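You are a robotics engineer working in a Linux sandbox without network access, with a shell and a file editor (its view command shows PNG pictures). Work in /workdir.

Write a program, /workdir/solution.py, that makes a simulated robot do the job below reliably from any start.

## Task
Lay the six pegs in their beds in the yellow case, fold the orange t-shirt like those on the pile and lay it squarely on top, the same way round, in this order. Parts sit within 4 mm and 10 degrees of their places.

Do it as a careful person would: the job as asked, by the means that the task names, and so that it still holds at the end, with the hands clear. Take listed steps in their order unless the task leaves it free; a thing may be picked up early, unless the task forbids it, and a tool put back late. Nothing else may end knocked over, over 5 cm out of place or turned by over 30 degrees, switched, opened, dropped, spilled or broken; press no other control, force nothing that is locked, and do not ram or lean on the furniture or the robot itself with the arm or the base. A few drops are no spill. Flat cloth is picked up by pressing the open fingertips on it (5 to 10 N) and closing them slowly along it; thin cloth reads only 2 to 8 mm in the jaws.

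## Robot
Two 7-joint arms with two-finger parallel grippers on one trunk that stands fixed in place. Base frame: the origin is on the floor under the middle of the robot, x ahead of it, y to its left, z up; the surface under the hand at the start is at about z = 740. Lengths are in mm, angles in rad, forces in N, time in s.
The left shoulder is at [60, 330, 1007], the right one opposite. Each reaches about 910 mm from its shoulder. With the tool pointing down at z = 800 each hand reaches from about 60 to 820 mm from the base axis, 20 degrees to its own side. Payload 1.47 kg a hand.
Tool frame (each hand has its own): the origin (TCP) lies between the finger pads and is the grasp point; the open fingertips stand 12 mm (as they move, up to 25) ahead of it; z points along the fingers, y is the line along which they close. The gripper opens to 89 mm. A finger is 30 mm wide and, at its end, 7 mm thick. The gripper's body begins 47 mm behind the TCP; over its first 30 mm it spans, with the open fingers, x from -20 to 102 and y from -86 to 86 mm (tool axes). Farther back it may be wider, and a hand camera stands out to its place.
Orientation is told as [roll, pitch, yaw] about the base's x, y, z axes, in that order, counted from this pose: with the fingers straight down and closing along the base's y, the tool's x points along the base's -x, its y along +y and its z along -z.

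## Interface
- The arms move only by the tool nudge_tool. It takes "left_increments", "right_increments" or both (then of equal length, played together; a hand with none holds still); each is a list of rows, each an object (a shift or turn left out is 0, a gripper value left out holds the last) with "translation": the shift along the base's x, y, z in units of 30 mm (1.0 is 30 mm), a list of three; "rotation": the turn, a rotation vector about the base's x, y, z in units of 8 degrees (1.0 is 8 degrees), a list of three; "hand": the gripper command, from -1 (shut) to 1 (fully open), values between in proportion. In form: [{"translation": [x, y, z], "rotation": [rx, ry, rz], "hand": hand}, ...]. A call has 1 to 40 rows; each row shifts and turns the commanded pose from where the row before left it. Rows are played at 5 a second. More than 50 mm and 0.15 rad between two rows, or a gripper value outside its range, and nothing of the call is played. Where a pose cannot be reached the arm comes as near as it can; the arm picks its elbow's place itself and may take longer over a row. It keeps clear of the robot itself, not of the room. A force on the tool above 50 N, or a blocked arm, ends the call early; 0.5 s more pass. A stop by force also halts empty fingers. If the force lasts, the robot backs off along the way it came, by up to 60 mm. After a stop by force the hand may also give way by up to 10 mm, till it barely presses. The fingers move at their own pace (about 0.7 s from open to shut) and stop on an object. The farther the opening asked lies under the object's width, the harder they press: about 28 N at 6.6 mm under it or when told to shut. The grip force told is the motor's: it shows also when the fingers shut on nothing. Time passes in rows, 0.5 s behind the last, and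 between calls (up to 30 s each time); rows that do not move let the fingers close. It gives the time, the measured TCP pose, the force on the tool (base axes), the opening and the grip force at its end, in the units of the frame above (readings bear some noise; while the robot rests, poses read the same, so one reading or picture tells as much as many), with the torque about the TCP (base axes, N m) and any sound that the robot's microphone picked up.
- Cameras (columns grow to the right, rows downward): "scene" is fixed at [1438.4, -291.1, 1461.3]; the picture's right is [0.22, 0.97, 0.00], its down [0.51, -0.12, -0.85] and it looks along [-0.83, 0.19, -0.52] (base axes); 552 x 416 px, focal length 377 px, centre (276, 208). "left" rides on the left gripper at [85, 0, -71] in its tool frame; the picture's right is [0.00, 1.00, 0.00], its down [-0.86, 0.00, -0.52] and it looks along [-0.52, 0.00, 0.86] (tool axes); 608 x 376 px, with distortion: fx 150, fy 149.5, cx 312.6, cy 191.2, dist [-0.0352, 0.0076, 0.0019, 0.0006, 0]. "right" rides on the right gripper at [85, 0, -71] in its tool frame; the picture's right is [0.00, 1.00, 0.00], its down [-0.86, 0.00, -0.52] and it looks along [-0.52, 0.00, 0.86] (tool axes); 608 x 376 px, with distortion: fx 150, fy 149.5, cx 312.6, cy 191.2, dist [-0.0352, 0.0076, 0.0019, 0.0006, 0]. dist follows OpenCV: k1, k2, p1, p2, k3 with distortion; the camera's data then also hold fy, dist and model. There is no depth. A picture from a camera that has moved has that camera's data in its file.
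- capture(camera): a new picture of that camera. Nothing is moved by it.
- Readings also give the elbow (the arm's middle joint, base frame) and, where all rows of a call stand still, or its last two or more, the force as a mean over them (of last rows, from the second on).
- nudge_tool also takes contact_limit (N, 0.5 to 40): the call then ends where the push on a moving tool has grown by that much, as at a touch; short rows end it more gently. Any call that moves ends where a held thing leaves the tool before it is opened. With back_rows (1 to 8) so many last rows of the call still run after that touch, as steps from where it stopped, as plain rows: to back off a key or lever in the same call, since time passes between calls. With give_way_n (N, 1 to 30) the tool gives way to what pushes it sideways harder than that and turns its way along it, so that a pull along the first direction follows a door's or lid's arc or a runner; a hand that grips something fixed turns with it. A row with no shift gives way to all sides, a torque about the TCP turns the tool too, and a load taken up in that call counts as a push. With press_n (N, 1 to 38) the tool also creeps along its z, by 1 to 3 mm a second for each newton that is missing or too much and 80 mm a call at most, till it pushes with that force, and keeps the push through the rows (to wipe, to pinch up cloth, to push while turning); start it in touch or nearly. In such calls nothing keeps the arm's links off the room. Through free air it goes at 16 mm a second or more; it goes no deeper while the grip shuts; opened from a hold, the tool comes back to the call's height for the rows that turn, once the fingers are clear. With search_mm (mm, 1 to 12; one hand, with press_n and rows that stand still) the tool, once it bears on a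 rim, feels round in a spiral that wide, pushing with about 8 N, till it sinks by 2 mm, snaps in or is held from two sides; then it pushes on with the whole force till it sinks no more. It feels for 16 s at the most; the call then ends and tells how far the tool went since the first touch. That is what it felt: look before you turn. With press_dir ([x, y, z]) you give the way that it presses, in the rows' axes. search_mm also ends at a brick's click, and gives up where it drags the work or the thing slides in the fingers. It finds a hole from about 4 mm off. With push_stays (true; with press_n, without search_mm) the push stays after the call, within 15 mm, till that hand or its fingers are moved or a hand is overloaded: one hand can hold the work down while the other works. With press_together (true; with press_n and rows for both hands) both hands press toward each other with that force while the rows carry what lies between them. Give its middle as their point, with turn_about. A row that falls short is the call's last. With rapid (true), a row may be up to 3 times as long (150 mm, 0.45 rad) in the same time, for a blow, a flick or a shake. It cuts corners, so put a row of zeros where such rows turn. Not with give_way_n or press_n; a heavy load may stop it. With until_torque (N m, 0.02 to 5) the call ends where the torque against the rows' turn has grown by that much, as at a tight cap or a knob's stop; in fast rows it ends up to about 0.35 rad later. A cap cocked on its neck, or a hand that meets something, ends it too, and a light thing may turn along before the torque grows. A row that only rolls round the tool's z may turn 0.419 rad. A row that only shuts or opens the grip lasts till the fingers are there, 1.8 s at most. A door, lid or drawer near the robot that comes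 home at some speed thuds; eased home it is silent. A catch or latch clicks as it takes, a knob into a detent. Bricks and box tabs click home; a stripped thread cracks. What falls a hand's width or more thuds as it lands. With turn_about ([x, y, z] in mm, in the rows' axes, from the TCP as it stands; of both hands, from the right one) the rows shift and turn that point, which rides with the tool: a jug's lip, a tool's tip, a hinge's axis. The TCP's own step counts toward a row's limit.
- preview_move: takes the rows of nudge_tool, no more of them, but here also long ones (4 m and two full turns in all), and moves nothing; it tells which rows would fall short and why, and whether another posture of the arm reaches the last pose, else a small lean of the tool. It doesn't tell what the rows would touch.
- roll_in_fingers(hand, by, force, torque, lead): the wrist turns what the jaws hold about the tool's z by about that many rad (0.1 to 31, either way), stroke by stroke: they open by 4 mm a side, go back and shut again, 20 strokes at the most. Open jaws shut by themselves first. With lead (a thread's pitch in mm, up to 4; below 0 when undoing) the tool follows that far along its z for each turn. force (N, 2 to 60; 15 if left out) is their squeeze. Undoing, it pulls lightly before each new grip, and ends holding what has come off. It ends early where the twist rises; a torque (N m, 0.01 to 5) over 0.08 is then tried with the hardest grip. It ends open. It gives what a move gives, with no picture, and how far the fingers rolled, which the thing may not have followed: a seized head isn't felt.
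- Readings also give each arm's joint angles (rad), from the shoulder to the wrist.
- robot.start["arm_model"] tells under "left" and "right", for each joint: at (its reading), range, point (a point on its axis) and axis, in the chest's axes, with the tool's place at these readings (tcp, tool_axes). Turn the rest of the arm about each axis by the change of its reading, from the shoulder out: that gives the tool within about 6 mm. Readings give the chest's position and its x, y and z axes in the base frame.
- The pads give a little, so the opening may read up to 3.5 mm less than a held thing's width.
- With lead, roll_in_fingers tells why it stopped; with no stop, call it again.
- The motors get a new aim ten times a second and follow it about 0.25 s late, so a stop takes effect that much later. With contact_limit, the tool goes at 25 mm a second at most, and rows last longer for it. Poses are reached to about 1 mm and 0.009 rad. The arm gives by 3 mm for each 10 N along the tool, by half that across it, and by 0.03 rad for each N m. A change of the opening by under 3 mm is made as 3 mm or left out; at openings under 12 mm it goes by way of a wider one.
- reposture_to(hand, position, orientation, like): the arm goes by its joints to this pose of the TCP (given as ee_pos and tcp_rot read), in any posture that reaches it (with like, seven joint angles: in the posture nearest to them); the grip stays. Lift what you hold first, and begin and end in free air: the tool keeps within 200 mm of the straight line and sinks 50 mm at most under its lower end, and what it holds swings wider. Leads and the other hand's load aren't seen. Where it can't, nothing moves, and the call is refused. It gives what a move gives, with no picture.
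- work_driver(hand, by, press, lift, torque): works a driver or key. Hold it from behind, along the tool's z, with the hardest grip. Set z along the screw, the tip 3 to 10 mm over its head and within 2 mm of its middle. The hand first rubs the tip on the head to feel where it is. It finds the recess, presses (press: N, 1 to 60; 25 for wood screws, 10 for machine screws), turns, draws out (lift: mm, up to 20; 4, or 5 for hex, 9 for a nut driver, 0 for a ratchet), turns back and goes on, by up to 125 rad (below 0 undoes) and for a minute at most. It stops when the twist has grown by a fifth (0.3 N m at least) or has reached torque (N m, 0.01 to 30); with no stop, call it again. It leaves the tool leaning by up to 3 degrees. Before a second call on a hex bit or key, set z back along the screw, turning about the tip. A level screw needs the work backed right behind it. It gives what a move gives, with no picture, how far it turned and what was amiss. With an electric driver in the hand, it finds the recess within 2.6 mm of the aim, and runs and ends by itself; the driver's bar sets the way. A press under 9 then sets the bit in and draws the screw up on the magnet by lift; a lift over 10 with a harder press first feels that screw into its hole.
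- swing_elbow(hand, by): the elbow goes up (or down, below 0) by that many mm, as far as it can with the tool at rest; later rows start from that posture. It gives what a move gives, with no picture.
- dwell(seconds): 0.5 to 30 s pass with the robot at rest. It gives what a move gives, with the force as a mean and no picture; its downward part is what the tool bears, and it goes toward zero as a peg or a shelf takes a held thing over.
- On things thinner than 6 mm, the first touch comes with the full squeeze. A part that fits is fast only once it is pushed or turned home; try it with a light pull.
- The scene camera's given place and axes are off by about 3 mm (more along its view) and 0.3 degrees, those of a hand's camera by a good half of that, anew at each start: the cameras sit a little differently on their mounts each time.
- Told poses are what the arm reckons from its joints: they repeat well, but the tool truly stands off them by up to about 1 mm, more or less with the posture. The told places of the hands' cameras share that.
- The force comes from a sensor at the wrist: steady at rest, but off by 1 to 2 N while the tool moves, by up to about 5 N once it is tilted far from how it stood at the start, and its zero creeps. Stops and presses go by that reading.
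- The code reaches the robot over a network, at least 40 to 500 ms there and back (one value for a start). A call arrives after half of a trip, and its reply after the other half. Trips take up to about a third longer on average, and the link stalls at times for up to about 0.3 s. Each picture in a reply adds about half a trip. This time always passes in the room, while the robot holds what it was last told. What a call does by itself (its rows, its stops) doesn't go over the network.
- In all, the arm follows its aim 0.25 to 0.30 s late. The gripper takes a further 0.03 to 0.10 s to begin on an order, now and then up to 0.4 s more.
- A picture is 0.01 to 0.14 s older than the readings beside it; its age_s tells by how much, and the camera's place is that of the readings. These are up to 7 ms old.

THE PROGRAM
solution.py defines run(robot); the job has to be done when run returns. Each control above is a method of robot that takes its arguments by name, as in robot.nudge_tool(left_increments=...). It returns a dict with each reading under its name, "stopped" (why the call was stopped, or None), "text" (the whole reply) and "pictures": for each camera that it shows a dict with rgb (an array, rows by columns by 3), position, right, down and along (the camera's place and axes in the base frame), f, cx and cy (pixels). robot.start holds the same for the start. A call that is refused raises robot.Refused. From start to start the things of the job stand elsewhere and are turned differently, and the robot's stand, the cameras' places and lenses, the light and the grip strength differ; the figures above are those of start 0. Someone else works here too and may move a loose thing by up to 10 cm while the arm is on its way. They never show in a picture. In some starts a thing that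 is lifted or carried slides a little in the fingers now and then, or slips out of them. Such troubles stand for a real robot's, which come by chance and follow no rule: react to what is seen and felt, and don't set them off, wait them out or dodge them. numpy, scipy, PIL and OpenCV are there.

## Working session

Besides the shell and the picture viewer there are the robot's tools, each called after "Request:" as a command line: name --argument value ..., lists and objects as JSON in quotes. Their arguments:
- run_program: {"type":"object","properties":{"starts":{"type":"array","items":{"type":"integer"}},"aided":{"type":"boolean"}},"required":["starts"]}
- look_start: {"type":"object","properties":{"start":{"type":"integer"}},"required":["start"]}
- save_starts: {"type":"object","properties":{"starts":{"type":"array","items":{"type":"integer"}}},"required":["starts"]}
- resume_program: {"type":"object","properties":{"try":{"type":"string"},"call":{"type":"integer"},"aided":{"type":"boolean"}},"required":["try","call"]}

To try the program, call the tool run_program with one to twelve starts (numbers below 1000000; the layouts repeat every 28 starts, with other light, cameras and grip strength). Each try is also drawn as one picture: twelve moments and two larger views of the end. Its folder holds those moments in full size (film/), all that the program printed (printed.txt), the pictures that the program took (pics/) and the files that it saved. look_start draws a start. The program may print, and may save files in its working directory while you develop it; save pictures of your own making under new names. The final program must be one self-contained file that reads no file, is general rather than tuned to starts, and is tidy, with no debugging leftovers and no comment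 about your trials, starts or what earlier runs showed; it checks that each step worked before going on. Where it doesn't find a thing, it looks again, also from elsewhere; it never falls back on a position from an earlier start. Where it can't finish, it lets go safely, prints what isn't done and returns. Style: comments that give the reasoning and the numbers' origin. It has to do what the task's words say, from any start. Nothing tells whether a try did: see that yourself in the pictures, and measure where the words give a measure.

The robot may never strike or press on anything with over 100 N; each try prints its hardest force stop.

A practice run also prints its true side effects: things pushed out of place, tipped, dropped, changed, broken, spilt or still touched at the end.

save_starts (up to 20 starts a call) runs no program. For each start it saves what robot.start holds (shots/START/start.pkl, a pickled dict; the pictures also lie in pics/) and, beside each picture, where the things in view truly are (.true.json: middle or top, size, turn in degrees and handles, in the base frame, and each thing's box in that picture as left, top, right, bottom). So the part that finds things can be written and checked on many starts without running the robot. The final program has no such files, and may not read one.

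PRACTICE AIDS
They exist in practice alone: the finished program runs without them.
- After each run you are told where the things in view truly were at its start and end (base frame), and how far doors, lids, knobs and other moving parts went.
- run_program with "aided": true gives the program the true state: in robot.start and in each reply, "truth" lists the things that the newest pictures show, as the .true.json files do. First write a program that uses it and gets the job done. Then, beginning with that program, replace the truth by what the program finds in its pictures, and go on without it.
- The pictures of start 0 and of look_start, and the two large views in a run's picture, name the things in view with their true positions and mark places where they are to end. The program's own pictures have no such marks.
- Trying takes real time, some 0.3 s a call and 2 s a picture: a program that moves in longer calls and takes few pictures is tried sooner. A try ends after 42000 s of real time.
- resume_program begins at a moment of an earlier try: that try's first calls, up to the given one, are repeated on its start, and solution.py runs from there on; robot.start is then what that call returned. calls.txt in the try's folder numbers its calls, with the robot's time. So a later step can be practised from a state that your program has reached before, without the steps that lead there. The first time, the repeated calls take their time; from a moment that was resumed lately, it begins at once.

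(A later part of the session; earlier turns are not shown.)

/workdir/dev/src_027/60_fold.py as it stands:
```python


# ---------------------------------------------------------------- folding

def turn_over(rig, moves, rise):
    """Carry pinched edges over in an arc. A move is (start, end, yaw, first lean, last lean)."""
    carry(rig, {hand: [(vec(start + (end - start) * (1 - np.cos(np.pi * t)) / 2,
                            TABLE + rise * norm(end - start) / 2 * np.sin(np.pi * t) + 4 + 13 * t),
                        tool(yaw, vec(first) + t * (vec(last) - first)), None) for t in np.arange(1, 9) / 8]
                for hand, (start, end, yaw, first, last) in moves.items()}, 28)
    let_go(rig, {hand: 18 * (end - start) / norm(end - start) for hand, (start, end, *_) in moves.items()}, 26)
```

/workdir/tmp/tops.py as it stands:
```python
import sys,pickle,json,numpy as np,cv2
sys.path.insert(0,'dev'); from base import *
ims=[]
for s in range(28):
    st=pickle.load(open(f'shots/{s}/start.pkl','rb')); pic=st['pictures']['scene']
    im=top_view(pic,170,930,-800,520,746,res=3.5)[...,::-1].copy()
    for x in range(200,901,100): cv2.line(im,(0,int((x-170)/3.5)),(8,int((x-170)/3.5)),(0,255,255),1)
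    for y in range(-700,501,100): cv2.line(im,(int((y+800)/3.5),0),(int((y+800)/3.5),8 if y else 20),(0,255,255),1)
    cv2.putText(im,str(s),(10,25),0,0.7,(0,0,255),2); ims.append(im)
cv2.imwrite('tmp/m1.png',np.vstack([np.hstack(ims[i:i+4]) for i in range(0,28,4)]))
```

```bash
cd /workdir && cat dev/src/60_fold.py dev/x_s3.py dev/overlay.py dev/build.sh
```

```text
# ---------------------------------------------------------------- folding

HALF_WIDTH = 91     # the strip ends 10 mm narrower when doubled; the pile is 164 wide on top and 180 below
GATHER = 18         # a pinch gathers half of its opening: that much more cloth ends in the fingers


def turn_over(rig, moves, rise):
    """Carry pinched edges over in an arc. A move is (start, end, yaw, first lean, last lean)."""
    if pinch(rig, {hand: (start, tool(yaw, first)) for hand, (start, _, yaw, first, _) in moves.items()}):
        rig.move({hand: [(vec(start + (end - start) * (1 - np.cos(np.pi * t)) / 2,
                              TABLE + rise * norm(end - start) / 2 * np.sin(np.pi * t) + 4 + 13 * t),
                          tool(yaw, first + t * (last - first)), None) for t in np.arange(1, 9) / 8]
                  for hand, (start, end, yaw, first, last) in moves.items()}, 28)
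        let_go(rig, {hand: 18 * (end - start) / norm(end - start) for hand, (start, end, *_) in moves.items()}, 26)


def fold_side(rig, site, cloth, pose, side):
    """Fold one side over the back: the hand of that side takes the sleeve, the other the hem's corner."""
    far, near = ('left', 'right')[::side]
    out, yaw = side * heading(pose[2] + 90)[:2], pose[2] - 180
    hem = cloth.extent(pose, 0, side * 100 - 20, side * 100 + 20)[0]
    moves = {}
    # The fingers end leaning back toward the crease, which lays the edge down flat.
    for hand, v, inset, first, last in ((near, hem + 20, 10, 0, 28), (far, 272, 14, -10, 38)):
        other_edge, edge = side * cloth.extent(pose, 1, v - 17, v + 22)[::side]
        crease = HALF_WIDTH if side > 0 else np.clip(2 * HALF_WIDTH + other_edge, 78, 104)
        start, end = placed([(v, side * (edge - inset)), (v, side * (2 * crease + GATHER - edge + inset))], pose)
        moves[hand] = start, end, yaw, first * out, last * out
    # The near hand crosses the shirt low, under the other arm.
    far_x, near_x = moves[far][0][0], moves[near][0][0]
    rig.hover(far, vec(moves[far][0], TABLE + 190), tool(yaw, moves[far][3]), 45)
    rig.hover(near, vec(near_x, site.y - side * 140, TABLE + 190), tool(yaw), 0)
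    rig.move({near: [(vec(near_x, site.y - side * 110, TABLE + 60), None, 36), (vec(moves[near][0], TABLE + 45), None, None)]})
    turn_over(rig, moves, 0.8)
    rig.move({far: [(rig.tip(far) + 50 * UP, tool(yaw), None), (vec(far_x, site.y + side * 160, TABLE + 190), None, None)],
              near: [(vec(near_x, site.y - side * 40, TABLE + 85), None, None),
                     (vec(near_x, site.y - side * 160, TABLE + 190), tool(-180), None)]})
    cloth = view_shirt(rig, site)
    if side * cloth.extent(pose, 1)[::side][1] > HALF_WIDTH + 32:
        raise Setback('a side of the shirt is not folded in')
    return cloth


def fold_in_half(rig, site, cloth, pose, overhang, lean):
    """Carry the shoulders over to the hem."""
    pose = cloth.centred(pose, 30, 330)
    (hem, collar), width = cloth.extent(pose, 0), np.ptp(cloth.extent(pose, 1))
    if collar - hem < 360 or not 160 < width < 205:
        raise Setback('the shirt is not folded to an even strip')
    ahead, left = heading(pose[2])[:2], heading(pose[2] + 90)[:2]
    moves = {}
    for hand, side in SIDE.items():
        u = side * 64
        v = cloth.extent(pose, 0, u - 12, u + 12)[1] - 20
        start, end = placed([(v, u), (hem - overhang + collar - v + GATHER, u)], pose)
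        # The hands are only 128 mm apart, so their bodies lean away from each other.
        moves[hand] = start, end, pose[2] - 180 + 90 * side, -side * 18 * left, -side * 14 * left + lean * ahead
    hover_over(rig, {hand: (start, tool(yaw, first)) for hand, (start, _, yaw, first, _) in moves.items()})
    turn_over(rig, moves, 0.85)


DRY=False
SPREAD_TRIES=6
STARTS=[0,1,4,8,12,17,19,24,2,10,26,6]
spy_on('find_lowest','take_lowest','locate_basket','locate_pile','locate_board')
def T(rig,what):
    if not DRY: log('   *',what); rig.look('scene')
_match=Cloth.match
def match(self,o):
    r=_match(self,o)
    if r[1]>0.7: log('    match',len(o),fm(o[0]),fm(r[0]),round(float(r[1]),3),self.shows_print)
    return r
Cloth.match=match
_carry=carry
def carry(rig,ways,step=40):
    if list(ways)==['right'] and len(ways['right'])==3:
        _carry(rig,{'right':ways['right'][:2]},step); T(rig,'lifting'); _carry(rig,{'right':ways['right'][2:]},step); T(rig,'lifted')
    else: _carry(rig,ways,step)
_hold=hold_apart
def hold_apart(rig,*a): _hold(rig,*a); T(rig,'apart')
def pinch_in(rig,places,inward,opening):
    ways={}
    for hand,(spot,axes) in places.items():
        corner=abs(axes[2,0])*15+abs(axes[2,1])*(opening/2+7)
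        ways[hand]=[(vec(spot,TABLE+corner+above),axes,opening) for above in (60,18,6)]
    rig.move(ways)
    rows={h:[{'translation':[0,0,0]}]*3+[{'translation':(vec(inward[h],0)*(a-b)/2/30).tolist(),'hand':2*b/OPEN-1} for a,b in ((opening,30),(30,20),(20,12))]+[{'hand':-1}] for h in places}
    rig.play(rows,press_n=6)
    if not all(holds_cloth(rig,h) for h in places): raise Setback('no catch')
def lay_on_pile(rig,site,cloth,pile,kind):
    pose,(L,W)=cloth.as_packet()
    log('   package',fm(pose,1),fm([L,W]),kind)
    ahead=heading(pose[2])[:2]; left=heading(pose[2]+90)[:2]
    A=heading(pile[2])[:2]; Lf=heading(pile[2]+90)[:2]
    P=lambda v,u,z:vec(placed([(v,u)],pose)[0],z)
    Q=lambda v,u,z:vec(placed([(v,u)],pile)[0]-[3,0],PILE_TOP+z)
    if kind[:2]=='E2':
        take_hold(rig,{h:(P(cloth.extent(pose,0,s*60-15,s*60+15)[1]-14,s*60,0)[:2],tool(pose[2]-180+90*s,-s*13*left)) for h,s in SIDE.items()},40)
        u=61; end=L/2-12; ax={h:tool(pile[2]-180+90*s,-s*13*Lf) for h,s in SIDE.items()}; ax2=ax; v0=L/2-14
    elif kind[:2]=='E3':
        places={h:(P(L/2-28,cloth.extent(pose,1,L/2-45,L/2-13)[(s+1)//2]-s*14,0)[:2],tool(pose[2]-180,-s*20*left)) for h,s in SIDE.items()}
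        hover_over(rig,places); pinch_in(rig,places,{h:-s*left for h,s in SIDE.items()},42)
        u=norm(rig.tip('left')-rig.tip('right'))/2+2; end=L/2-26; v0=L/2-28
        ax={h:tool(pile[2]-180,-s*30*Lf) for h,s in SIDE.items()}; ax2={h:tool(pile[2]-180,-s*50*Lf) for h,s in SIDE.items()}
    if kind[:2] in ('E2','E3'):
        T(rig,'pinched')
        if kind[2]=='h':
            carry(rig,{h:[(P(v0,s*u,TABLE+25),None,None),(P(v0-20,s*u,TABLE+120),None,None),(Q(-L/2-35,s*u,L+15),ax[h],None)] for h,s in SIDE.items()},28); T(rig,'up')
            way=[(-L/2+35,L-55),(0.1*L,80),(end-25,40),(end,20)]
        else:
            carry(rig,{h:[(P(v0,s*u,TABLE+25),None,None),(P(v0+25,s*u,TABLE+95),None,None),(Q(-L/2-10,s*u,60),ax[h],None)] for h,s in SIDE.items()},22); T(rig,'up')
            way=[(-L/2+35,60),(0.1*L,55),(end-25,38),(end,20)]
        carry(rig,{h:[(Q(v,s*u,z),(ax if i<2 else ax2)[h],None) for i,(v,z) in enumerate(way)] for h,s in SIDE.items()},20); T(rig,'down')
        if kind[:2]=='E2':
            rig.move({h:[(rig.tip(h)+vec(A*a,up),rig.axes(h),34) for a,up in ((0,1),(0,2),(0,3),(15,5),(30,6),(45,8),(55,40))] for h in SIDE})
        else:
            rig.move({h:[(rig.tip(h)+vec(s*Lf*a,up),rig.axes(h),30) for a,up in ((0,1),(0,2),(0,3),(15,5),(30,7),(45,12),(55,45))] for h,s in SIDE.items()})
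        return
    # E1: by the shoulders, let go with a strong lean
    e={h:cloth.extent(pose,0,s*60-12,s*60+12)[0] for h,s in SIDE.items()}
    take_hold(rig,{h:(P(e[h]+34,s*60,0)[:2],tool(pose[2]-180+90*s,-s*13*left+10*ahead)) for h,s in SIDE.items()},54); T(rig,'pinched')
    v0=np.mean(list(e.values()))+34; D=L/2-v0-22
    carry(rig,{h:[(P(v0+x,s*61,TABLE+z),None,None) for x,z in ((3,20),(25,80),(80,140),(D+10,D+45),(D+10,D+100))] for h,s in SIDE.items()},28); T(rig,'up')
    far=L/2
    carry(rig,{h:[(Q(far-x,s*61,z),tool(pile[2]-180+90*s,-s*13*Lf+a*A),None) for x,z,a in ((-5,D+50,25),(-5,D+10,25),(0.3*D,0.75*D,30),(0.7*D,0.45*D,40),(D-10,35,52),(D+6,20,55))] for h,s in SIDE.items()},22); T(rig,'down')
    rig.move({h:[(rig.tip(h)+vec(-A*a,up),rig.axes(h),30) for a,up in ((0,1),(0,2),(0,3),(15,4),(35,6),(55,12),(65,45))] for h in SIDE})
def report(rig,site,pile,what):
    stand_back(rig,site)
    p=look_over(rig,'left',pile[:2]-[20,0],360); stand_back(rig,site)
    if not DRY:
        pose,size=Cloth(p,pile,PILE_TOP+14).as_packet()
        log('   RESULT',what,fm(pose-pile,1),fm(size),THINGS.get('orange t-shirt'),THINGS.get('folded blue t-shirt'))
    rig.hover('right',vec(pile[0]-20,pile[1]-190,TABLE+220),facing('right',50))
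    look_from(rig,'right',vec(pile[0]-20,pile[1]-250,TABLE+105),facing('right',75))
    stand_back(rig,site)
KINDS=['E2h','E3h','E2l','E3l','E1','E2h','E3h','E2l','E3l','E1','E2h','E3h']
def body(robot):
    v=variant(robot,STARTS); log('variant',v)
    rig=Rig(Spy(robot))
    rig.move({'left':[(vec(500,270,1050),tool(-270),None)],'right':[(vec(480,-330,1080),tool(-180),None)]})
    case=search_case(rig,vec(520,220,0)); calibrate(rig,case)
    rig.go('left',vec(450,280,1050),tool(-180))
    site=Site(rig,case); log('site',site.hem,site.y)
    site.move_basket(rig,site.basket_aside)
    if not DRY:
        cloth,pose=spread(rig,site)
        for side in (1,-1): cloth=fold_side(rig,site,cloth,pose,side)
        fold_in_half(rig,site,cloth,pose,[35,35,25][v%3] if KINDS[v]!='E1' else 15,[12,32][v//6])
        cloth=view_shirt(rig,site,TABLE+14); log('   half',[fm(x,1) for x in cloth.as_packet()])
    site.move_basket(rig,site.basket_aside)
    site.move_board(rig,vec(site.board[0],min(site.y+60,-60),0))
    stand_back(rig,site)
    pile=locate_pile(look_over(rig,'left',site.board[:2]-[60,0],330))
    if DRY:
        cloth=Cloth.__new__(Cloth); g=Grid(site.spot(-30,-86),site.spot(160,86),2); cloth.points=g.xy.reshape(-1,2); cloth.middle=cloth.points.mean(0); stand_back(rig,site)
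    else: cloth=view_shirt(rig,site,TABLE+14)
    lay_on_pile(rig,site,cloth,pile,KINDS[v])
    report(rig,site,pile,'laid')
    site.move_board(rig,site.board_home)
    site.move_basket(rig,site.basket_home)
    stand_back(rig,site)
if DRY:
    def holds_cloth(rig,hand): return True
def run(robot):
    try: body(robot)
    except Exception:
        import traceback; log(traceback.format_exc())

# ===== development overlay: logging only =====
import time as _time, sys as _sys
def log(*a):
    with open('log.txt','a') as f: print(*a,file=f)
def fm(v,d=0): return None if v is None else (np.round(np.asarray(v,float),d).tolist() if d else np.round(np.asarray(v,float)).astype(int).tolist())
LAST={}; THINGS={}; NOW=[]; CALL=[0]
class Spy:
    def __init__(s,robot):
        s.r=robot; s.start=robot.start; s.Refused=robot.Refused; s.note(robot.start)
    def note(s,r):
        LAST.update({k:v for k,v in r.items() if 'grip_width' in k})
        if r.get('truth') is not None and r.get('pictures'):
            NOW[:]=r['truth']
        for t in r.get('truth',[]): THINGS[t['name']]=t
    def __getattr__(s,name):
        def call(**kw):
            t=_time.time()
            try: r=getattr(s.r,name)(**kw)
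            except s.Refused as e: CALL[0]+=1; log('    REFUSED',name,kw.get('hand'),fm(kw.get('position')),str(e)[:200]); raise
            CALL[0]+=1; s.note(r)
            f=_sys._getframe(1); who=[]
            while f and len(who)<2:
                if f.f_code.co_name not in ('play','move','go','grip','look','touch_down','wrapped','<listcomp>','<dictcomp>'): who.append(f.f_code.co_name)
                f=f.f_back
            if name=='capture':
                import pickle
                sh=THINGS.get('orange t-shirt')
                pickle.dump((dict(r['pictures'][kw['camera']],opening=r.get(kw['camera']+'_grip_width',LAST.get(kw['camera']+'_grip_width'))),list(NOW),who),open(f'cap_{CALL[0]:03d}.pkl','wb'))
                log(f"#{CALL[0]} cap {kw['camera']} {who[0]}",*([fm(sh['own_corners']),fm(sh['neck']),sh['lies_open']] if sh and 'peg' not in ''.join(who) else []))
            else:
                hs=[h for h in SIDE if h+'_increments' in kw or kw.get('hand')==h] or list(SIDE)
                log(f"#{CALL[0]} {who[0]} t={r['time_s']} r={_time.time()-t:.0f}",*[f"{h[0].upper()}={fm(r[h+'_ee_pos'],1 if 'peg' in ''.join(who) else 0)} w{r[h+'_grip_width']} g{r[h+'_gripper_force']:.0f} {fm(r[h+'_contact_force'])}"+(f" e{fm(r[h+'_elbow'])} j{fm(np.degrees(r[h+'_joint angles']))}" if 'reach' in r['text'] or name=='reposture_to' else '') for h in hs],(r.get('stopped') or '').replace('the force on the tool changed by as much as was asked','TOUCH').replace('stopped in ','').split('; the commanded')[0][:110],*['!!'+l[:190] for l in r['text'].split('\n') if 'reach' in l or 'sound' in l or 'sank' in l])
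            return r
        return call
def spy_on(*names):
    for n in names:
        def make(f,n):
            def wrapped(*a,**k):
                r=f(*a,**k)
                def show(x):
                    if isinstance(x,(tuple,list)): return [show(y) for y in x]
                    if isinstance(x,np.ndarray): return fm(x,1) if x.size<20 else x.shape
                    if isinstance(x,(float,np.floating)): return round(float(x),3)
                    return x
                log('   ',n,show(r)); return r
            return wrapped
        globals()[n]=make(globals()[n],n)
_print=print
def print(*a,**k):
    _print(*a,**k)
    if 'file' not in k: log('>>>',*a)
P0={0:406.4,1:460.6,2:450.5,3:420.6,4:473.7,5:444.1,6:384.8,7:365.0,8:428.0,9:451.0,10:389.0,11:385.6,12:404.8,13:449.7,14:387.2,15:398.2,16:374.2,17:443.4,18:376.6,19:381.5,20:443.5,21:422.4,22:381.4,23:436.0,24:362.3,25:445.6,26:457.4,27:455.0}
def variant(robot,starts): return int(np.argmin([abs(P0[s]-robot.start['right_ee_pos'][0]) for s in starts]))
_move=Rig.move
def move(self,ways,step=40,**o):
    ok=_move(self,ways,step,**o)
    for h,w in ways.items():
        t=[x[0] for x in w if x[0] is not None]
        if t and 'contact_limit' not in o and norm(self.tip(h)-t[-1])>6: log('    SHORT',h,fm(t[-1]),fm(self.tip(h)-t[-1]))
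    return ok
Rig.move=move
#!/bin/sh
# build.sh EXPERIMENT: core + logging overlay + experiment
cd /workdir; cat dev/src/*.py dev/overlay.py "$1" > solution.py; python3 -m py_compile solution.py
```

```bash
cd /workdir && cat dev/src/30_pegs.py; cat dev/lib.py dev/tops.py dev/hangs.py dev/ends.py; ls; ls runs 2>/dev/null | tail -20
```

```text
# ---------------------------------------------------------------- the pegs

# Shapes as measured in rectified pictures of the hand's camera. A bed is 79 by
# 22 mm and 4 mm deep, which leaves a peg 1.5 mm of play to each side.
CASE_SIZE, CASE_TOP, BED_FLOOR = (184, 140), TABLE + 15, TABLE + 11
CASE_EDGES = box_edges(*CASE_SIZE, 4)
BEDS = np.array([(u, v) for u in (-44, 44) for v in (-44, 0, 44)])
# A peg's head is at +u. Its legs taper so little that they tell nothing of its
# place along u, so their normals are taken as square to it.
PEG_HEIGHT, TRAY_FLOOR = 16, TABLE + 4
PEG_EDGES = np.vstack([edge((0, s), ((u, s * np.interp(u, (-38, 12), (6.1, 9)))
                                     for u in np.arange(-34, 31, 2.5))) for s in (1, -1)]
                      + [edge((1, 0), ((37, v) for v in np.linspace(-4, 4, 6))),
                         edge((-1, 0), ((-37, v) for v in (-5.2, -4.4, -3.6, 3.6, 4.4, 5.2)))])
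PEG_GRASP = 10      # from the middle toward the head, whose sides are parallel
PEG_BELOW = 6.5     # so much stays below the fingertips: the bed's depth and 2.5 mm
# A bench 120 mm high stands just left of the table. At the first height the whole
# hand clears it, at the second the fingers' linkage; lower, the hand feels its way.
ABOVE_BENCH, CARRYING = TABLE + 130, TABLE + 75


def across(pose):
    """Axes for jaws that shut across this pose's length.

    Of the two yaws, take the one with the camera away from the bench and well
    away from the wrist's stop.
    """
    return tool(nearest_turn(pose[2], -245, 180))


def in_frame(pose, frame):
    """A pose as seen from another, for things that look alike when turned by half."""
    return vec(local([pose[:2]], frame)[0], nearest_turn(pose[2] - frame[2], 0, 180))


def lies_on(peg, case):
    return bool(np.all(np.abs(in_frame(peg, case)[:2]) < vec(CASE_SIZE) / 2 + 5))


def look_down(rig, pose, ahead=0):
    """A picture from straight above a pose, or from so much ahead of it."""
    axes = across(pose)
    rig.go('left', vec(pose[:2] + (ahead - CAMERA[0]) * axes[:2, 0], ABOVE_BENCH), axes)
    return rig.look('left')


def without_pegs(picture, image):
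    return np.where(grown(picture.blueness() > 0.15, 5), np.nan, image)


def fit_case(picture, case, search):
    return fit_prism(picture, without_pegs(picture, picture.warmth()), CASE_EDGES, TABLE, CASE_TOP, case,
                     [search, search, 3, 2, 2])


def locate_case(picture, near, spread=230):
    """The case's exact pose, with the yaw that is nearest to the one it had."""
    grid = Grid(near[:2] - spread, near[:2] + spread, 2.5)
    # The case's yellowness is about 0.5, that of the table and of wood under 0.3.
    score = np.clip(grid.view(picture, without_pegs(picture, picture.yellowness()), CASE_TOP - 4), 0.2, 0.6) - 0.2
    (contrast, found), = find_boxes(grid, score, CASE_SIZE, 14, 1)
    case, scales, share = fit_case(picture, vec(found[:2], nearest_turn(found[2], near[2], 180)), 9)
    if contrast < 0.05 or share < 0.7 or max(abs(scales - 1)) > 0.05:
        raise Setback('the case is not in view')
    return case


def locate_pegs(picture, grid, bottom):
    """Poses of the pegs that lie at about this height, with the yaw toward the head."""
    score = np.clip(grid.view(picture, picture.blueness(), bottom + 12) * 5 - 0.4, 0, 1)
    pegs = []
    for contrast, pose in find_boxes(grid, score, (76, 17), 9, 8):
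        if contrast > 0.3:
            peg, scales, share = max((fit_prism(picture, -picture.warmth(), PEG_EDGES, bottom, bottom + PEG_HEIGHT,
                                                pose + [0, 0, turn], [6, 4, 2, 2]) for turn in (0, 180)),
                                     key=lambda fit: fit[2])
            if share > 0.68 and all(norm(peg[:2] - other[:2]) > 10 for other in pegs):
                pegs.append(peg)
    return pegs


def survey(rig, middle, turn):
    """A wide picture round the middle, from another side for each turn."""
    shift, height = [((0, 0), 260), ((0, -60), 380), ((-90, 60), 300), ((90, 20), 300), ((0, -200), 340)][turn % 5]
    # The camera stands 85 mm right of the tips and sees more to its left.
    rig.go('left', vec(middle + shift + [0, 40], TABLE + height), tool(-270))
    return rig.look('left')


def search_case(rig, near):
    for turn in range(5):
        try:
            return locate_case(survey(rig, near[:2] + [80, 0], turn), near, 380)
        except Setback:
            pass
    raise Setback('the case was not found')


def calibrate(rig, case):
    """Find how the left camera sits on its mount, for it may be 4 mm off.

    Two pictures of the case, half a turn apart: a level error shifts them in
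    opposite ways, and one in height changes the case's apparent size.
    """
    shots = []
    for yaw in (-90, -270):
        rig.go('left', vec(case[:2], ABOVE_BENCH), tool(yaw))
        picture = rig.look('left')
        shots.append((picture.data, locate_case(picture, case)))
    mount = np.zeros(3)
    for _ in range(3):
        fits = [fit_case(Picture(data, rig.opening('left'), mount), seen, 4) for data, seen in shots]
        scale = np.mean([scales for _, scales, _ in fits])
        mount += rig.axes('left').T @ vec((fits[0][0] - fits[1][0])[:2] / 2,
                                          (picture.position[2] - CASE_TOP) * (1 / scale - 1))
    if norm(mount[:2]) > 7:
        raise Setback('the case has been moved')
    rig.mount['left'] = mount


def inspect_case(rig, case):
    """The case's pose, its empty beds, and the pegs that lie on it outside a bed."""
    # The camera sees only 20 degrees beyond the vertical, hence the 30 mm.
    picture = look_down(rig, case, 30)
    seen = locate_case(picture, case)
    if norm(seen[:2] - case[:2]) > 12 or abs(seen[2] - case[2]) > 12:
        picture = look_down(rig, seen, 30)
        seen = locate_case(picture, seen)
    empty, astray = BEDS.tolist(), []
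    for peg in locate_pegs(picture, Grid(seen[:2] - 160, seen[:2] + 160, 1.5), BED_FLOOR + 1):
        u, v, turn = in_frame(peg, seen)
        # The bed's play, and 1 mm for the measurement.
        beds = [bed for bed in empty if abs(u - bed[0]) < 2.6 and abs(v - bed[1]) < 2.5 and abs(turn) < 4]
        if beds:
            empty.remove(beds[0])
        elif lies_on(peg, seen):
            astray.append(peg)
    return seen, empty, astray


def find_loose_peg(rig, case, turn):
    """A peg beside the case, seen from straight above: the nearest, or after setbacks another."""
    grid = Grid(case[:2] - [260, 330], case[:2] + [440, 330], 2.5)
    picture = survey(rig, case[:2] + [110, 0], turn)
    pegs = sorted((peg for peg in locate_pegs(picture, grid, TRAY_FLOOR) if not lies_on(peg, case)),
                  key=lambda peg: peg[0])
    for peg in np.roll(pegs, -turn, axis=0):
        near = locate_pegs(look_down(rig, peg), Grid(peg[:2] - 75, peg[:2] + 75, 1.5), TRAY_FLOOR)
        near = [pose for pose in near if norm(pose[:2] - peg[:2]) < 12]
        if near:
            return near[0]
    raise Setback('no peg is in view')


def holds_peg(rig):
    return 12 < rig.opening('left') < 23


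def pick_peg(rig, peg, on_case, opening):
    """Take a peg; gives the hand's axes and the way from its tips to the middle of the peg's underside."""
    floor = CASE_TOP if on_case else TRAY_FLOOR
    spot = placed([(PEG_GRASP, 0)], peg)[0]
    axes = within_reach('left', vec(spot, floor), across(peg))
    # A leant hand touches with one finger's corner, and its tips pass the peg's middle.
    corner = abs(axes[2, 0]) * 15 + abs(axes[2, 1]) * (opening / 2 + 7)
    spot += axes[:2, 2] * 2
    rig.move({'left': [(vec(spot, ABOVE_BENCH), axes, opening), (vec(spot, CARRYING), None, None)]})
    if rig.go('left', vec(spot, floor + 25), step=5, contact_limit=5):
        rig.go('left', vec(spot, TABLE + corner - 3), step=5, contact_limit=3)
    touched = rig.tip('left')[2] - corner
    if touched + corner > floor + 10.5:
        if touched < floor + 20:
            rig.grip(['left'], 42)      # drags aside a peg that lies too close
        raise Setback('the fingers came down on something beside the peg')
    # On the case the fingers touch 4 mm above what a peg in a bed rests on.
    ground = touched - 3 if on_case and touched > CASE_TOP - 4 else min(touched, floor + 1)
    rig.go('left', vec(spot, max(ground + PEG_BELOW + 0.4 * corner, touched + corner + 1)))
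    rig.grip(['left'], 8)
    # The fingers centre the peg between them, so only its place along them can differ.
    along = across(peg)[:2, 0]
    offset = vec(peg[:2] - spot + along * (along @ (spot - rig.tip('left')[:2])), ground - rig.tip('left')[2])
    rig.go('left', vec(spot, CARRYING), step=15)
    if not holds_peg(rig):
        raise Setback('the peg is not in the fingers')
    level = across(peg).T
    return level @ axes, level @ offset


def feel_for_bed(rig, seat, axes):
    """Lower the peg, a little off if need be, till it sinks in; tells whether it may be let go."""
    if not rig.go('left', seat + 12 * UP, axes, step=5, contact_limit=5):
        return False
    for along, aside in ((0, 0), (0, 1.3), (0, -1.3), (1.9, 0), (-1.9, 0), (1.9, 1.3), (-1.9, -1.3), (0, 0)):
        rig.go('left', seat + 7.5 * UP + axes[:, 0] * along + axes[:, 1] * aside, axes)
        if not rig.touch_down('left', seat[2] - 5):
            return False
        # On the bed's rim the peg stands 4 mm high.
        if rig.tip('left')[2] - seat[2] < 2.8:
            break
    # A peg that has tilted in the fingers stands high anywhere; the next inspection decides.
    return True


def seat_peg(rig, case, bed, lean, offset):
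    """Lay the held peg in its bed. The hand keeps its lean, which keeps the peg level."""
    for attempt in range(4):
        axes = across(case) @ lean
        seat = vec(placed([bed], case)[0], BED_FLOOR) - across(case) @ offset
        rig.go('left', vec(seat[:2], CARRYING), axes, step=30)
        if not holds_peg(rig):
            raise Setback('the peg slipped out')
        # From here the hand hides half of the case: enough to tell whether it was moved.
        seen, _, share = fit_case(rig.look('left'), case, 4)
        if attempt > 1 or (share > 0.7 and norm(seen - case) < 4):
            if feel_for_bed(rig, seat, axes) or (attempt > 1 and rig.tip('left')[2] < seat[2] + 25):
                rig.grip(['left'], 26)
                return
            rig.go('left', vec(rig.tip('left')[:2], CARRYING), step=15)
        case = locate_case(look_down(rig, case, 30), case)
    raise Setback('the peg does not go into its bed')


def return_peg(rig, peg):
    """A peg that is still in the hand is set down where it lay, not dropped."""
    if holds_peg(rig):
        rig.go('left', vec(rig.tip('left')[:2], CARRYING), step=15)
        rig.go('left', vec(peg[:2], CARRYING), across(peg), step=30)
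        rig.touch_down('left', TABLE)
        rig.grip(['left'], 28)


def lay_pegs(rig):
    """Fill the beds one by one; the case is inspected before and after each peg."""
    case, setbacks = search_case(rig, vec(520, 220, 0)), 0
    for _ in range(26):
        peg = None
        try:
            if not rig.mount['left'].any():
                calibrate(rig, case)
            case, empty, astray = inspect_case(rig, case)
            if not empty:
                return case
            # A peg astray goes into the nearest bed. Else those by the bench come
            # first: they get the near pegs, for which the hand need not lean.
            if astray:
                peg = astray[setbacks % len(astray)]
                bed = min(empty, key=lambda b: norm(placed([b], case)[0] - peg[:2]))
            else:
                peg = find_loose_peg(rig, case, setbacks)
                bed = max(empty, key=lambda b: placed([b], case)[0][1])
            # The gaps between pegs are 25 mm wide and a finger is 7 thick.
            seat_peg(rig, case, bed, *pick_peg(rig, peg, bool(astray), 27 if astray or setbacks else 30))
            rig.go('left', vec(rig.tip('left')[:2], ABOVE_BENCH), step=20)
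            setbacks = 0
        except Setback as setback:
            print('Trying again:', setback)
            setbacks += 1
            if peg is not None:
                return_peg(rig, peg)
                rig.go('left', vec(rig.tip('left')[:2], ABOVE_BENCH), step=20)
            case = search_case(rig, case)
    raise Setback('not all the pegs lie in their beds')


import sys,pickle,glob,json,numpy as np,cv2
exec(''.join(open(f).read() for f in sorted(glob.glob('/workdir/dev/src/*.py'))))
def cap(f):
    p,t,w=pickle.load(open(f,'rb')); return Picture(p,p.get('opening',{'pick_peg':33,'seat_peg':18.4,'is_seated':30}.get(w[0],89)) if 'dist' in p else None),t,w
def shot(n,cam):
    s=pickle.load(open(f'/workdir/shots/{n}/start.pkl','rb'))
    t=json.load(open(glob.glob(f'/workdir/shots/{n}/pics/*{cam}.true.json')[0]))
    return Picture(s['pictures'][cam],None if cam=='scene' else 89),t,s
def sheet(ims,cols,out):
    h=max(i.shape[0] for i in ims); w=max(i.shape[1] for i in ims)
    ims=[np.pad(i,((0,h-i.shape[0]),(0,w-i.shape[1]),(0,0))) for i in ims]
    while len(ims)%cols: ims.append(ims[0]*0)
    cv2.imwrite(out,np.vstack([np.hstack(ims[i:i+cols]) for i in range(0,len(ims),cols)])[:,:,::-1])
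def top(pic,g,z): return np.ascontiguousarray(np.nan_to_num(g.view(pic,pic.rgb,z)).astype(np.uint8))
def poly(im,g,P,col,closed=True):
    cv2.polylines(im,[np.round((np.asarray(P)[:,1::-1]-g.low[::-1])/g.pitch*8).astype(np.int32)],closed,col,1,cv2.LINE_AA,3)
def dot(im,g,p,col,r=3):
    cv2.circle(im,tuple(int(v) for v in np.round((np.asarray(p)[1::-1]-g.low[::-1])/g.pitch)),r,col,-1)
def label(im,s): cv2.putText(im,str(s),(3,13),0,0.45,(255,255,255),2); cv2.putText(im,str(s),(3,13),0,0.45,(0,0,0),1)
def fm(v,d=0): return None if v is None else (np.round(np.asarray(v,float),d).tolist() if d else np.round(np.asarray(v,float)).astype(int).tolist())
def things(n):
    out={}
    for f in glob.glob(f'/workdir/shots/{n}/pics/*.true.json'):
        t=json.load(open(f))
        if isinstance(t,dict): t=t.get('things',t)
        for x in t: out[(x['name'],tuple(x['centre']))]=x
    return list(out.values())
"""tops.py RUN OUT cols pitch first last starts... : rectified views of the shirt (left camera from above)"""
exec(open('/workdir/dev/lib.py').read())
import re
def views(run,s):
    log=open(f'runs/{run}_start{s}/log.txt').read()
    hem,y=[float(v) for v in re.search(r'site (\S+) (\S+)',log).groups()]
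    for f in sorted(glob.glob(f'runs/{run}_start{s}/cap_*.pkl')):
        p,t,w=cap(f)
        if 'dist' in p.data and p.axes[2,2]<-0.9 and abs(p.position[1]-y)<30 and abs(p.position[0]-hem-200)<30 and p.position[2]>1100:
            yield f,p,t,hem,y
def render(f,p,t,hem,y,pitch):
    g=Grid((hem-60,y-290),(hem+480,y+290),pitch); im=top(p,g,745)
    for x in t:
        if x['name']=='orange t-shirt':
            for c,col in zip(x['own_corners'],[(0,0,255),(0,255,255),(0,255,0),(255,0,255)]): dot(im,g,c,col,3)
            dot(im,g,x['neck'],(255,255,255),3)
    im=np.ascontiguousarray(im[::-1,::-1]); label(im,f.split('/')[1][9:]+' #'+f[-7:-4]); return im
if __name__=='__main__':
    run,out,cols,pitch,a,b=sys.argv[1:7]; ims=[]
    for s in sys.argv[7:]:
        v=list(views(run,s))[int(a):int(b)]
        ims+=[render(*x,float(pitch)) for x in v]
        if ims and int(b)-int(a)<=int(cols) and int(cols)%(int(b)-int(a))==0: ims+=[ims[0]*0]*(int(b)-int(a)-len(v))
    sheet(ims,int(cols),out)
"""hangs.py RUN OUT k starts... : the k-th triple of side views, rectified on a vertical plane, with truth"""
exec(open('/workdir/dev/lib.py').read())
def side(f,top_z=1340,pitch=1.5,half=110,h=480):
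    p,t,w=cap(f); sh=[x for x in t if x['name']=='orange t-shirt']
    if not sh: return None
    C=np.array(sh[0]['own_corners']+[sh[0]['neck']]); c=C[np.argmax(C[:,2])]
    d=c[:2]-p.position[:2]; d/=norm(d); r=vec(d[1],-d[0],0)
    a,z=np.meshgrid(np.arange(-half,half,pitch),np.arange(top_z,top_z-h,-pitch))
    P=vec(c[:2],0)+a[...,None]*r+z[...,None]*UP
    im=np.ascontiguousarray(np.nan_to_num(p.sample(p.rgb,P)).astype(np.uint8))
    for q,col in zip(C,[(0,0,255),(0,255,255),(0,255,0),(255,0,255),(255,255,255)]):
        ray=q-p.position; k=((c[:2]-p.position[:2])@d)/(ray[:2]@d); q=p.position+k*ray
        cv2.circle(im,(int(((q-vec(c[:2],0))@r+half)/pitch),int((top_z-q[2])/pitch)),2,col,-1)
    label(im,f.split('/')[1][9:]+' #'+f[-7:-4]); return im
if __name__=='__main__':
    run,out,k=sys.argv[1:4]; ims=[]; k=int(k)
    for s in sys.argv[4:]:
        fs=[f for f in sorted(glob.glob(f'runs/{run}_start{s}/cap_*.pkl')) if 'find_lowest' in pickle.load(open(f,'rb'))[2]]
        ims+=[i for i in (side(f,1150,1.3,100,290) for f in fs[3*k:3*k+3]) if i is not None]
    sheet(ims,9,out)
"""ends.py RUN OUT starts... : package on the table, scene while down, top view and side view on the pile"""
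exec(open('/workdir/dev/lib.py').read())
import re
run,out=sys.argv[1:3]; ims=[]
for s in sys.argv[3:]:
    log=open(f'runs/{run}_start{s}/log.txt').read().split('\n')
    k=[i for i,l in enumerate(log) if 'RESULT' in l]
    if not k: continue
    k=k[-1]; caps=[(i,int(l[1:].split()[0]),l.split()[2]) for i,l in enumerate(log) if re.match(r'#\d+ cap',l)]
    C=lambda n:cap(f'runs/{run}_start{s}/cap_{n:03d}.pkl')
    kp=[i for i,l in enumerate(log) if l.startswith('   package')][-1]
    c=vec(eval(log[kp].split('package')[1].split(']')[0]+']'))[:2]
    p,t,w=C([n for i,n,_ in caps if i<kp][-1]); g=Grid(c-130,c+130,1); im=np.ascontiguousarray(top(p,g,754)[::-1,::-1]); label(im,s+' '+log[kp].split(']')[-1]); ims.append(im)
    p,t,w=C([n for i,n,_ in caps if i<k][-1])
    blue=eval('{'+log[k].split('} {')[1]); c=vec(blue['centre'][:2])
    g=Grid(c-130,c+130,1); im=top(p,g,800); poly(im,g,placed(box(199,180),vec(c,blue['yaw']-90)),(0,255,0)); ims.append(np.ascontiguousarray(im[::-1,::-1]))
    p,t,w=C([n for i,n,_ in caps if i>k][0])
    a,z=np.meshgrid(np.arange(-130,130,1.),np.arange(880,720,-160/260)); P=np.dstack([c[0]+a,np.full(a.shape,c[1]-70),z])
    ims.append(np.ascontiguousarray(np.nan_to_num(p.sample(p.rgb,P)).astype(np.uint8)))
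sheet(ims,6,out)
__pycache__
dev
log.txt
pics
runs
shots
solution.py
start0
tmp
027_start26
027_start4
027_start6
027_start8
028_start1
028_start12
028_start17
028_start8
029_start0
029_start1
029_start10
029_start12
029_start17
029_start19
029_start2
029_start24
029_start26
029_start4
029_start6
029_start8
```

```bash
cd /workdir && python3 dev/tops.py 029 tmp/a.png 7 2.2 0 14 0 1 19; for s in 0 1 19; do echo "== $s"; grep -E "match|>>>|take_lowest \[|take_lowest [0-9]|cap left look_from" runs/029_start$s/log.txt | cut -c1-170 | head -70; done
```

```text
== 0
#27 cap left look_from [[521, -558, 747], [429, -555, 745], [355, -518, 748], [459, -685, 745]] [330, -631, 755] 0.23
#40 cap left look_from [[470, -149, 1055], [491, -183, 905], [511, -254, 904], [507, -190, 1332]] [559, -234, 1102] 0.14
#42 cap left look_from [[470, -149, 1056], [491, -183, 905], [512, -254, 905], [507, -190, 1332]] [559, -233, 1102] 0.14
#44 cap left look_from [[470, -149, 1055], [491, -183, 905], [511, -254, 904], [507, -190, 1332]] [559, -234, 1102] 0.14
    take_lowest 422.0
#55 cap left look_from [[590, -199, 743], [684, -27, 753], [404, -140, 754], [689, -408, 741]] [475, -366, 742] 0.74
    match 10 [0, 143] [426, -270, 3] 0.811 True
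    match 9 [0, 205] [684, -243, 3] 0.808 True
    match 9 [0, -205] [708, -273, -3] 0.763 True
#66 cap left look_from [[444, -184, 1086], [497, -208, 1345], [420, -168, 1040], [563, -170, 892]] [472, -279, 946] 0.15
#68 cap left look_from [[445, -184, 1086], [497, -209, 1345], [420, -168, 1040], [563, -170, 892]] [472, -279, 946] 0.15
#70 cap left look_from [[444, -184, 1086], [497, -208, 1345], [419, -169, 1040], [563, -170, 892]] [473, -279, 946] 0.15
    take_lowest 434.0
#81 cap left look_from [[540, -266, 759], [681, -423, 775], [422, -361, 749], [670, -24, 762]] [496, -134, 744] 0.69
    match 10 [0, 143] [430, -230, -3] 0.822 False
    match 9 [0, 205] [705, -227, -3] 0.769 False
    match 9 [0, -205] [697, -245, 3] 0.887 False
#94 cap left look_from [[376, -66, 748], [380, -353, 750], [656, -416, 748], [692, -12, 750]] [569, -194, 754] 0.73
    match 14 [0, 143] [377, -214, 3] 0.714 False
    match 10 [0, 143] [382, -208, 0] 0.919 False
    match 9 [0, 205] [665, -203, -3] 0.753 False
    match 9 [0, -205] [661, -221, 3] 0.763 False
#108 cap left look_from [[338, -64, 745], [333, -351, 751], [598, -362, 741], [631, -61, 741]] [707, -210, 742] 0.92
    match 14 [0, 143] [332, -208, 0] 0.948 True
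    match 10 [0, 143] [374, -208, 0] 0.735 True
#119 cap left look_from [[524, -129, 1044], [466, -244, 894], [536, -228, 944], [498, -225, 1312]] [497, -176, 1164] 0.14
#121 cap left look_from [[524, -128, 1044], [466, -243, 894], [537, -228, 944], [498, -225, 1312]] [498, -176, 1164] 0.14
#123 cap left look_from [[524, -129, 1044], [466, -244, 893], [536, -228, 943], [498, -225, 1312]] [497, -176, 1164] 0.14
    take_lowest 430.0
#134 cap left look_from [[509, -217, 746], [706, -52, 753], [444, -199, 748], [681, -439, 763]] [558, -409, 742] 0.52
    match 9 [0, 205] [713, -261, 0] 0.805 False
    match 9 [0, -205] [705, -285, 3] 0.737 False
#145 cap left look_from [[562, -197, 1032], [465, -182, 898], [483, -150, 961], [497, -210, 1317]] [446, -206, 1188] 0.13
#147 cap left look_from [[561, -197, 1032], [465, -182, 898], [483, -150, 961], [497, -211, 1317]] [446, -206, 1188] 0.13
#149 cap left look_from [[561, -197, 1032], [465, -182, 898], [483, -150, 961], [497, -210, 1317]] [446, -206, 1188] 0.13
    take_lowest 426.0
== 1
#27 cap left look_from [[529, -346, 747], [437, -343, 745], [364, -306, 748], [467, -474, 745]] [338, -419, 755] 0.23
#40 cap left look_from [[583, 54, 1067], [448, 33, 907], [514, -14, 906], [503, 20, 1327]] [539, -31, 1098] 0.15
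#42 cap left look_from [[582, 54, 1068], [448, 33, 907], [514, -14, 906], [503, 20, 1327]] [539, -31, 1099] 0.15
#44 cap left look_from [[583, 53, 1068], [448, 33, 907], [514, -14, 906], [503, 20, 1327]] [539, -31, 1099] 0.15
    take_lowest 418.0
#55 cap left look_from [[615, 12, 742], [693, 191, 750], [413, 78, 753], [696, -198, 741]] [481, -148, 742] 0.77
    match 14 [0, 143] [391, -27, -3] 0.705 True
    match 10 [0, 143] [441, -52, 3] 0.789 True
    match 9 [0, 205] [692, -36, -3] 0.78 True
    match 9 [0, -205] [724, -62, -9] 0.741 True
>>> Trying again: the fingers did not catch the cloth
#66 cap left look_from [[615, 13, 742], [689, 196, 748], [413, 78, 753], [696, -198, 741]] [481, -148, 742] 0.77
    match 14 [0, 143] [387, -27, -3] 0.705 True
    match 10 [0, 143] [441, -52, 3] 0.787 True
    match 9 [0, 205] [692, -36, -3] 0.775 True
    match 9 [0, -205] [724, -62, -9] 0.738 True
>>> Trying again: the fingers did not catch the cloth
#77 cap left look_from [[615, 14, 742], [687, 198, 748], [413, 78, 753], [696, -198, 741]] [481, -148, 742] 0.77
    match 14 [0, 143] [383, -23, -3] 0.705 True
    match 10 [0, 143] [441, -52, 3] 0.786 True
    match 9 [0, 205] [692, -32, -3] 0.771 True
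    match 9 [0, -205] [724, -58, -9] 0.736 True
>>> Trying again: the fingers did not catch the cloth
#88 cap left look_from [[616, 14, 742], [694, 198, 748], [414, 81, 753], [696, -198, 741]] [481, -146, 742] 0.77
    match 14 [0, 143] [395, -51, 3] 0.704 True
    match 10 [0, 143] [441, -52, 3] 0.785 True
    match 9 [0, 205] [692, -32, -3] 0.774 True
    match 9 [0, -205] [724, -58, -9] 0.737 True
>>> Trying again: the fingers did not catch the cloth
#99 cap left look_from [[616, 15, 742], [688, 201, 748], [414, 81, 753], [696, -198, 741]] [481, -146, 742] 0.77
    match 14 [0, 143] [395, -51, 3] 0.701 True
    match 10 [0, 143] [441, -52, 3] 0.786 True
    match 9 [0, 205] [692, -32, -3] 0.773 True
    match 9 [0, -205] [724, -58, -9] 0.736 True
>>> Trying again: the fingers did not catch the cloth
== 19
#27 cap left look_from [[521, -396, 747], [429, -390, 745], [357, -352, 748], [455, -522, 745]] [328, -464, 755] 0.23
#40 cap left look_from [[578, 22, 1060], [453, -6, 900], [518, -71, 902], [496, -39, 1323]] [545, -76, 1096] 0.15
#42 cap left look_from [[578, 22, 1061], [453, -6, 900], [518, -71, 902], [496, -38, 1324]] [545, -76, 1096] 0.15
#44 cap left look_from [[579, 22, 1061], [453, -6, 900], [518, -71, 902], [496, -38, 1324]] [545, -76, 1096] 0.15
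    take_lowest 426.0
#55 cap left look_from [[615, -26, 742], [694, 155, 750], [414, 42, 753], [691, -250, 741]] [479, -184, 742] 0.78
    match 10 [0, 143] [440, -83, -3] 0.777 True
    match 9 [0, 205] [688, -76, -3] 0.776 True
    match 9 [0, -205] [719, -102, -9] 0.734 True
#68 cap left look_from [[434, 80, 742], [651, 152, 753], [517, -119, 755], [428, -212, 743]] [647, -247, 742] 0.71
    match 10 [0, 143] [408, -68, 3] 0.745 False
    match 9 [0, 205] [688, -36, -3] 0.767 False
    match 9 [0, -205] [688, -64, 6] 0.766 False
#81 cap left look_from [[664, 153, 746], [451, 98, 742], [461, -183, 741], [524, -109, 753]] [654, -245, 742] 0.69
    match 10 [0, 143] [408, -41, 0] 0.737 False
    match 9 [0, 205] [696, -38, -6] 0.796 False
    match 9 [0, -205] [688, -56, 6] 0.759 False
#94 cap left look_from [[444, 97, 742], [648, 148, 748], [524, -111, 754], [488, -188, 741]] [642, -249, 742] 0.68
    match 10 [0, 143] [412, -45, 0] 0.732 False
    match 9 [0, 205] [696, -38, -6] 0.788 False
    match 9 [0, -205] [696, -59, 9] 0.764 False
#107 cap left look_from [[662, 151, 754], [459, 93, 742], [498, -196, 741], [519, -112, 750]] [665, -244, 748] 0.67
    match 10 [0, 143] [408, -49, 0] 0.725 False
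    match 9 [0, 205] [692, -42, -6] 0.797 False
    match 9 [0, -205] [692, -60, 6] 0.75 False
```

View /workdir/tmp/a.png

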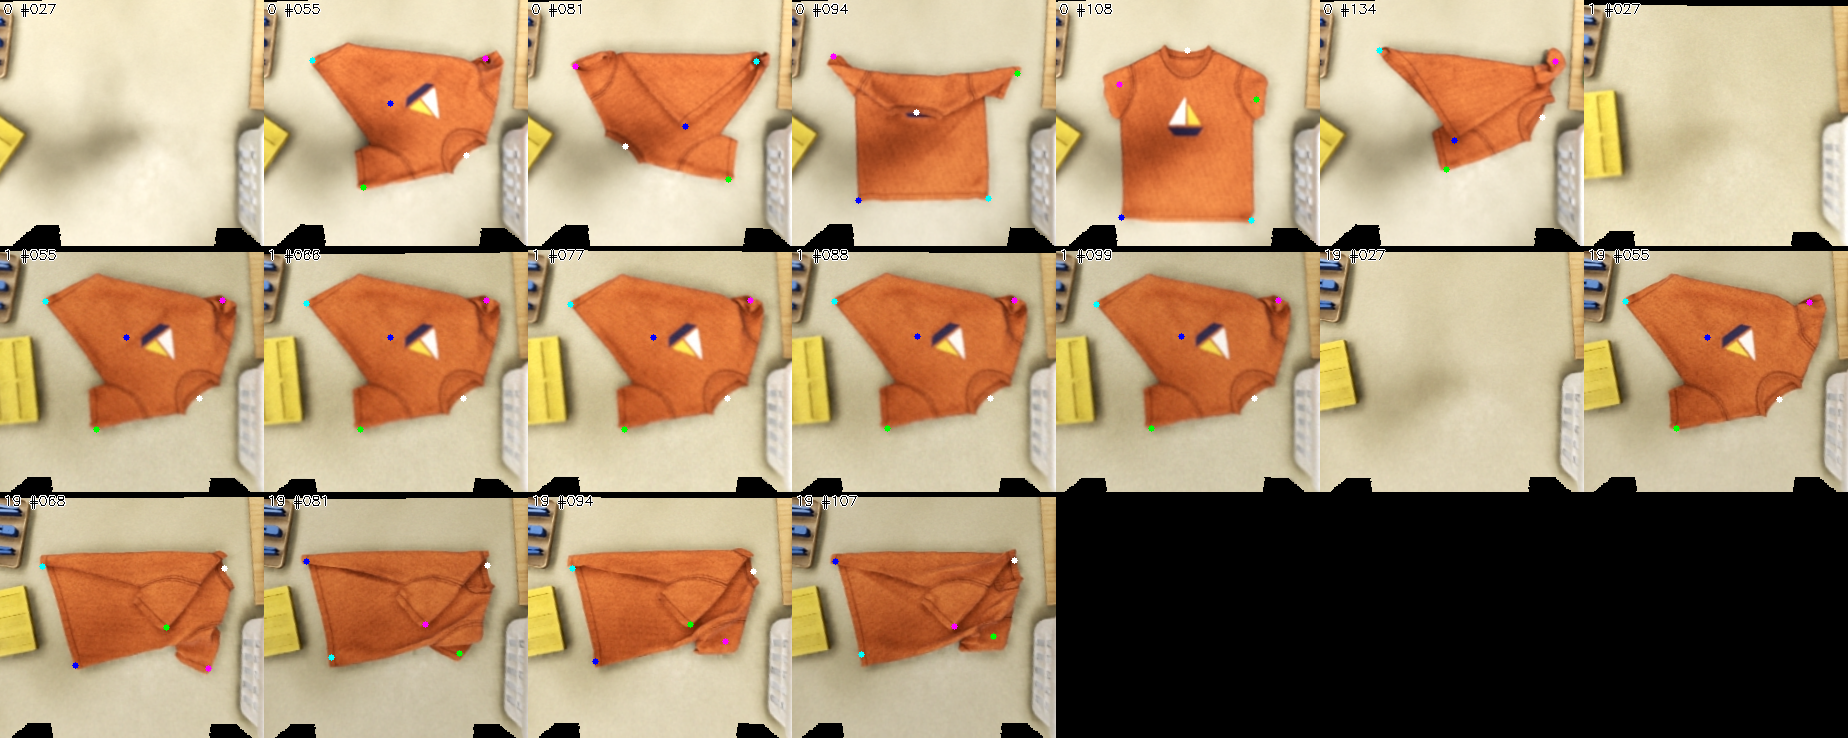

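```bash
cd /workdir && ls runs | sed 's/_start.*//' | sort | uniq -c | tr '\n' ' '; python3 dev/tops.py 029 tmp/a.png 9 2.8 1 10 2 4 6 8 10 12 17 24 26; sed -n '/#55 cap/,/#66 cap/p' runs/029_start1/log.txt | cut -c1-220
```

```text
      1 002       1 004       1 005       3 006       4 007       4 008       1 009       1 010       1 011       1 012       1 013       1 014       1 015       1 016       8 017       6 018       5 019       1 020       8 021       6 022       4 023       6 024       4 025       4 026      12 027       4 028      12 029 #55 cap left look_from [[615, 12, 742], [693, 191, 750], [413, 78, 753], [696, -198, 741]] [481, -148, 742] 0.77
#56 hover t=121.8 r=7 L=[466, 300, 1045] w88.8 g0 [0, 0, 0] e[39, 320, 1304] j[-5, -14, 8, 119, 2, 75, 2] 
    match 14 [0, 143] [391, -27, -3] 0.705 True
    match 10 [0, 143] [441, -52, 3] 0.789 True
    match 9 [0, 205] [692, -36, -3] 0.78 True
    match 9 [0, -205] [724, -62, -9] 0.741 True
#57 hover t=125.9 r=14 R=[684, 168, 952] w28.5 g0 [0, -1, 0] e[257, -153, 1143] j[44, 53, -12, 52, 12, 48, 149] 
#58 pinch t=127.8 r=8 R=[683, 168, 783] w35.1 g0 [0, 0, 1] 
#59 pinch t=129.7 r=27 R=[687, 170, 773] w0.0 g20 [0, 0, 0] 
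#60 pinch t=130.9 r=15 R=[683, 169, 784] w36.0 g0 [-1, 0, 1] 
#61 pinch t=132.8 r=23 R=[689, 173, 770] w0.0 g22 [0, -1, 2] 
#62 let_go t=134.5 r=30 R=[688, 172, 824] w27.9 g0 [0, 0, 0] 
>>> Trying again: the fingers did not catch the cloth
#63 rise t=136.2 r=5 R=[687, 171, 953] w27.9 g0 [0, 0, 0] 
#64 hover t=139.9 r=10 R=[466, -300, 1046] w27.9 g0 [0, 0, 0] e[39, -323, 1304] j[-3, -14, 7, 119, 2, 75, 3] 
#65 look_from t=143.0 r=8 L=[452, 2, 1073] w88.8 g0 [0, 0, -1] 
#66 cap left look_from [[615, 13, 742], [689, 196, 748], [413, 78, 753], [696, -198, 741]] [481, -148, 742] 0.77
```

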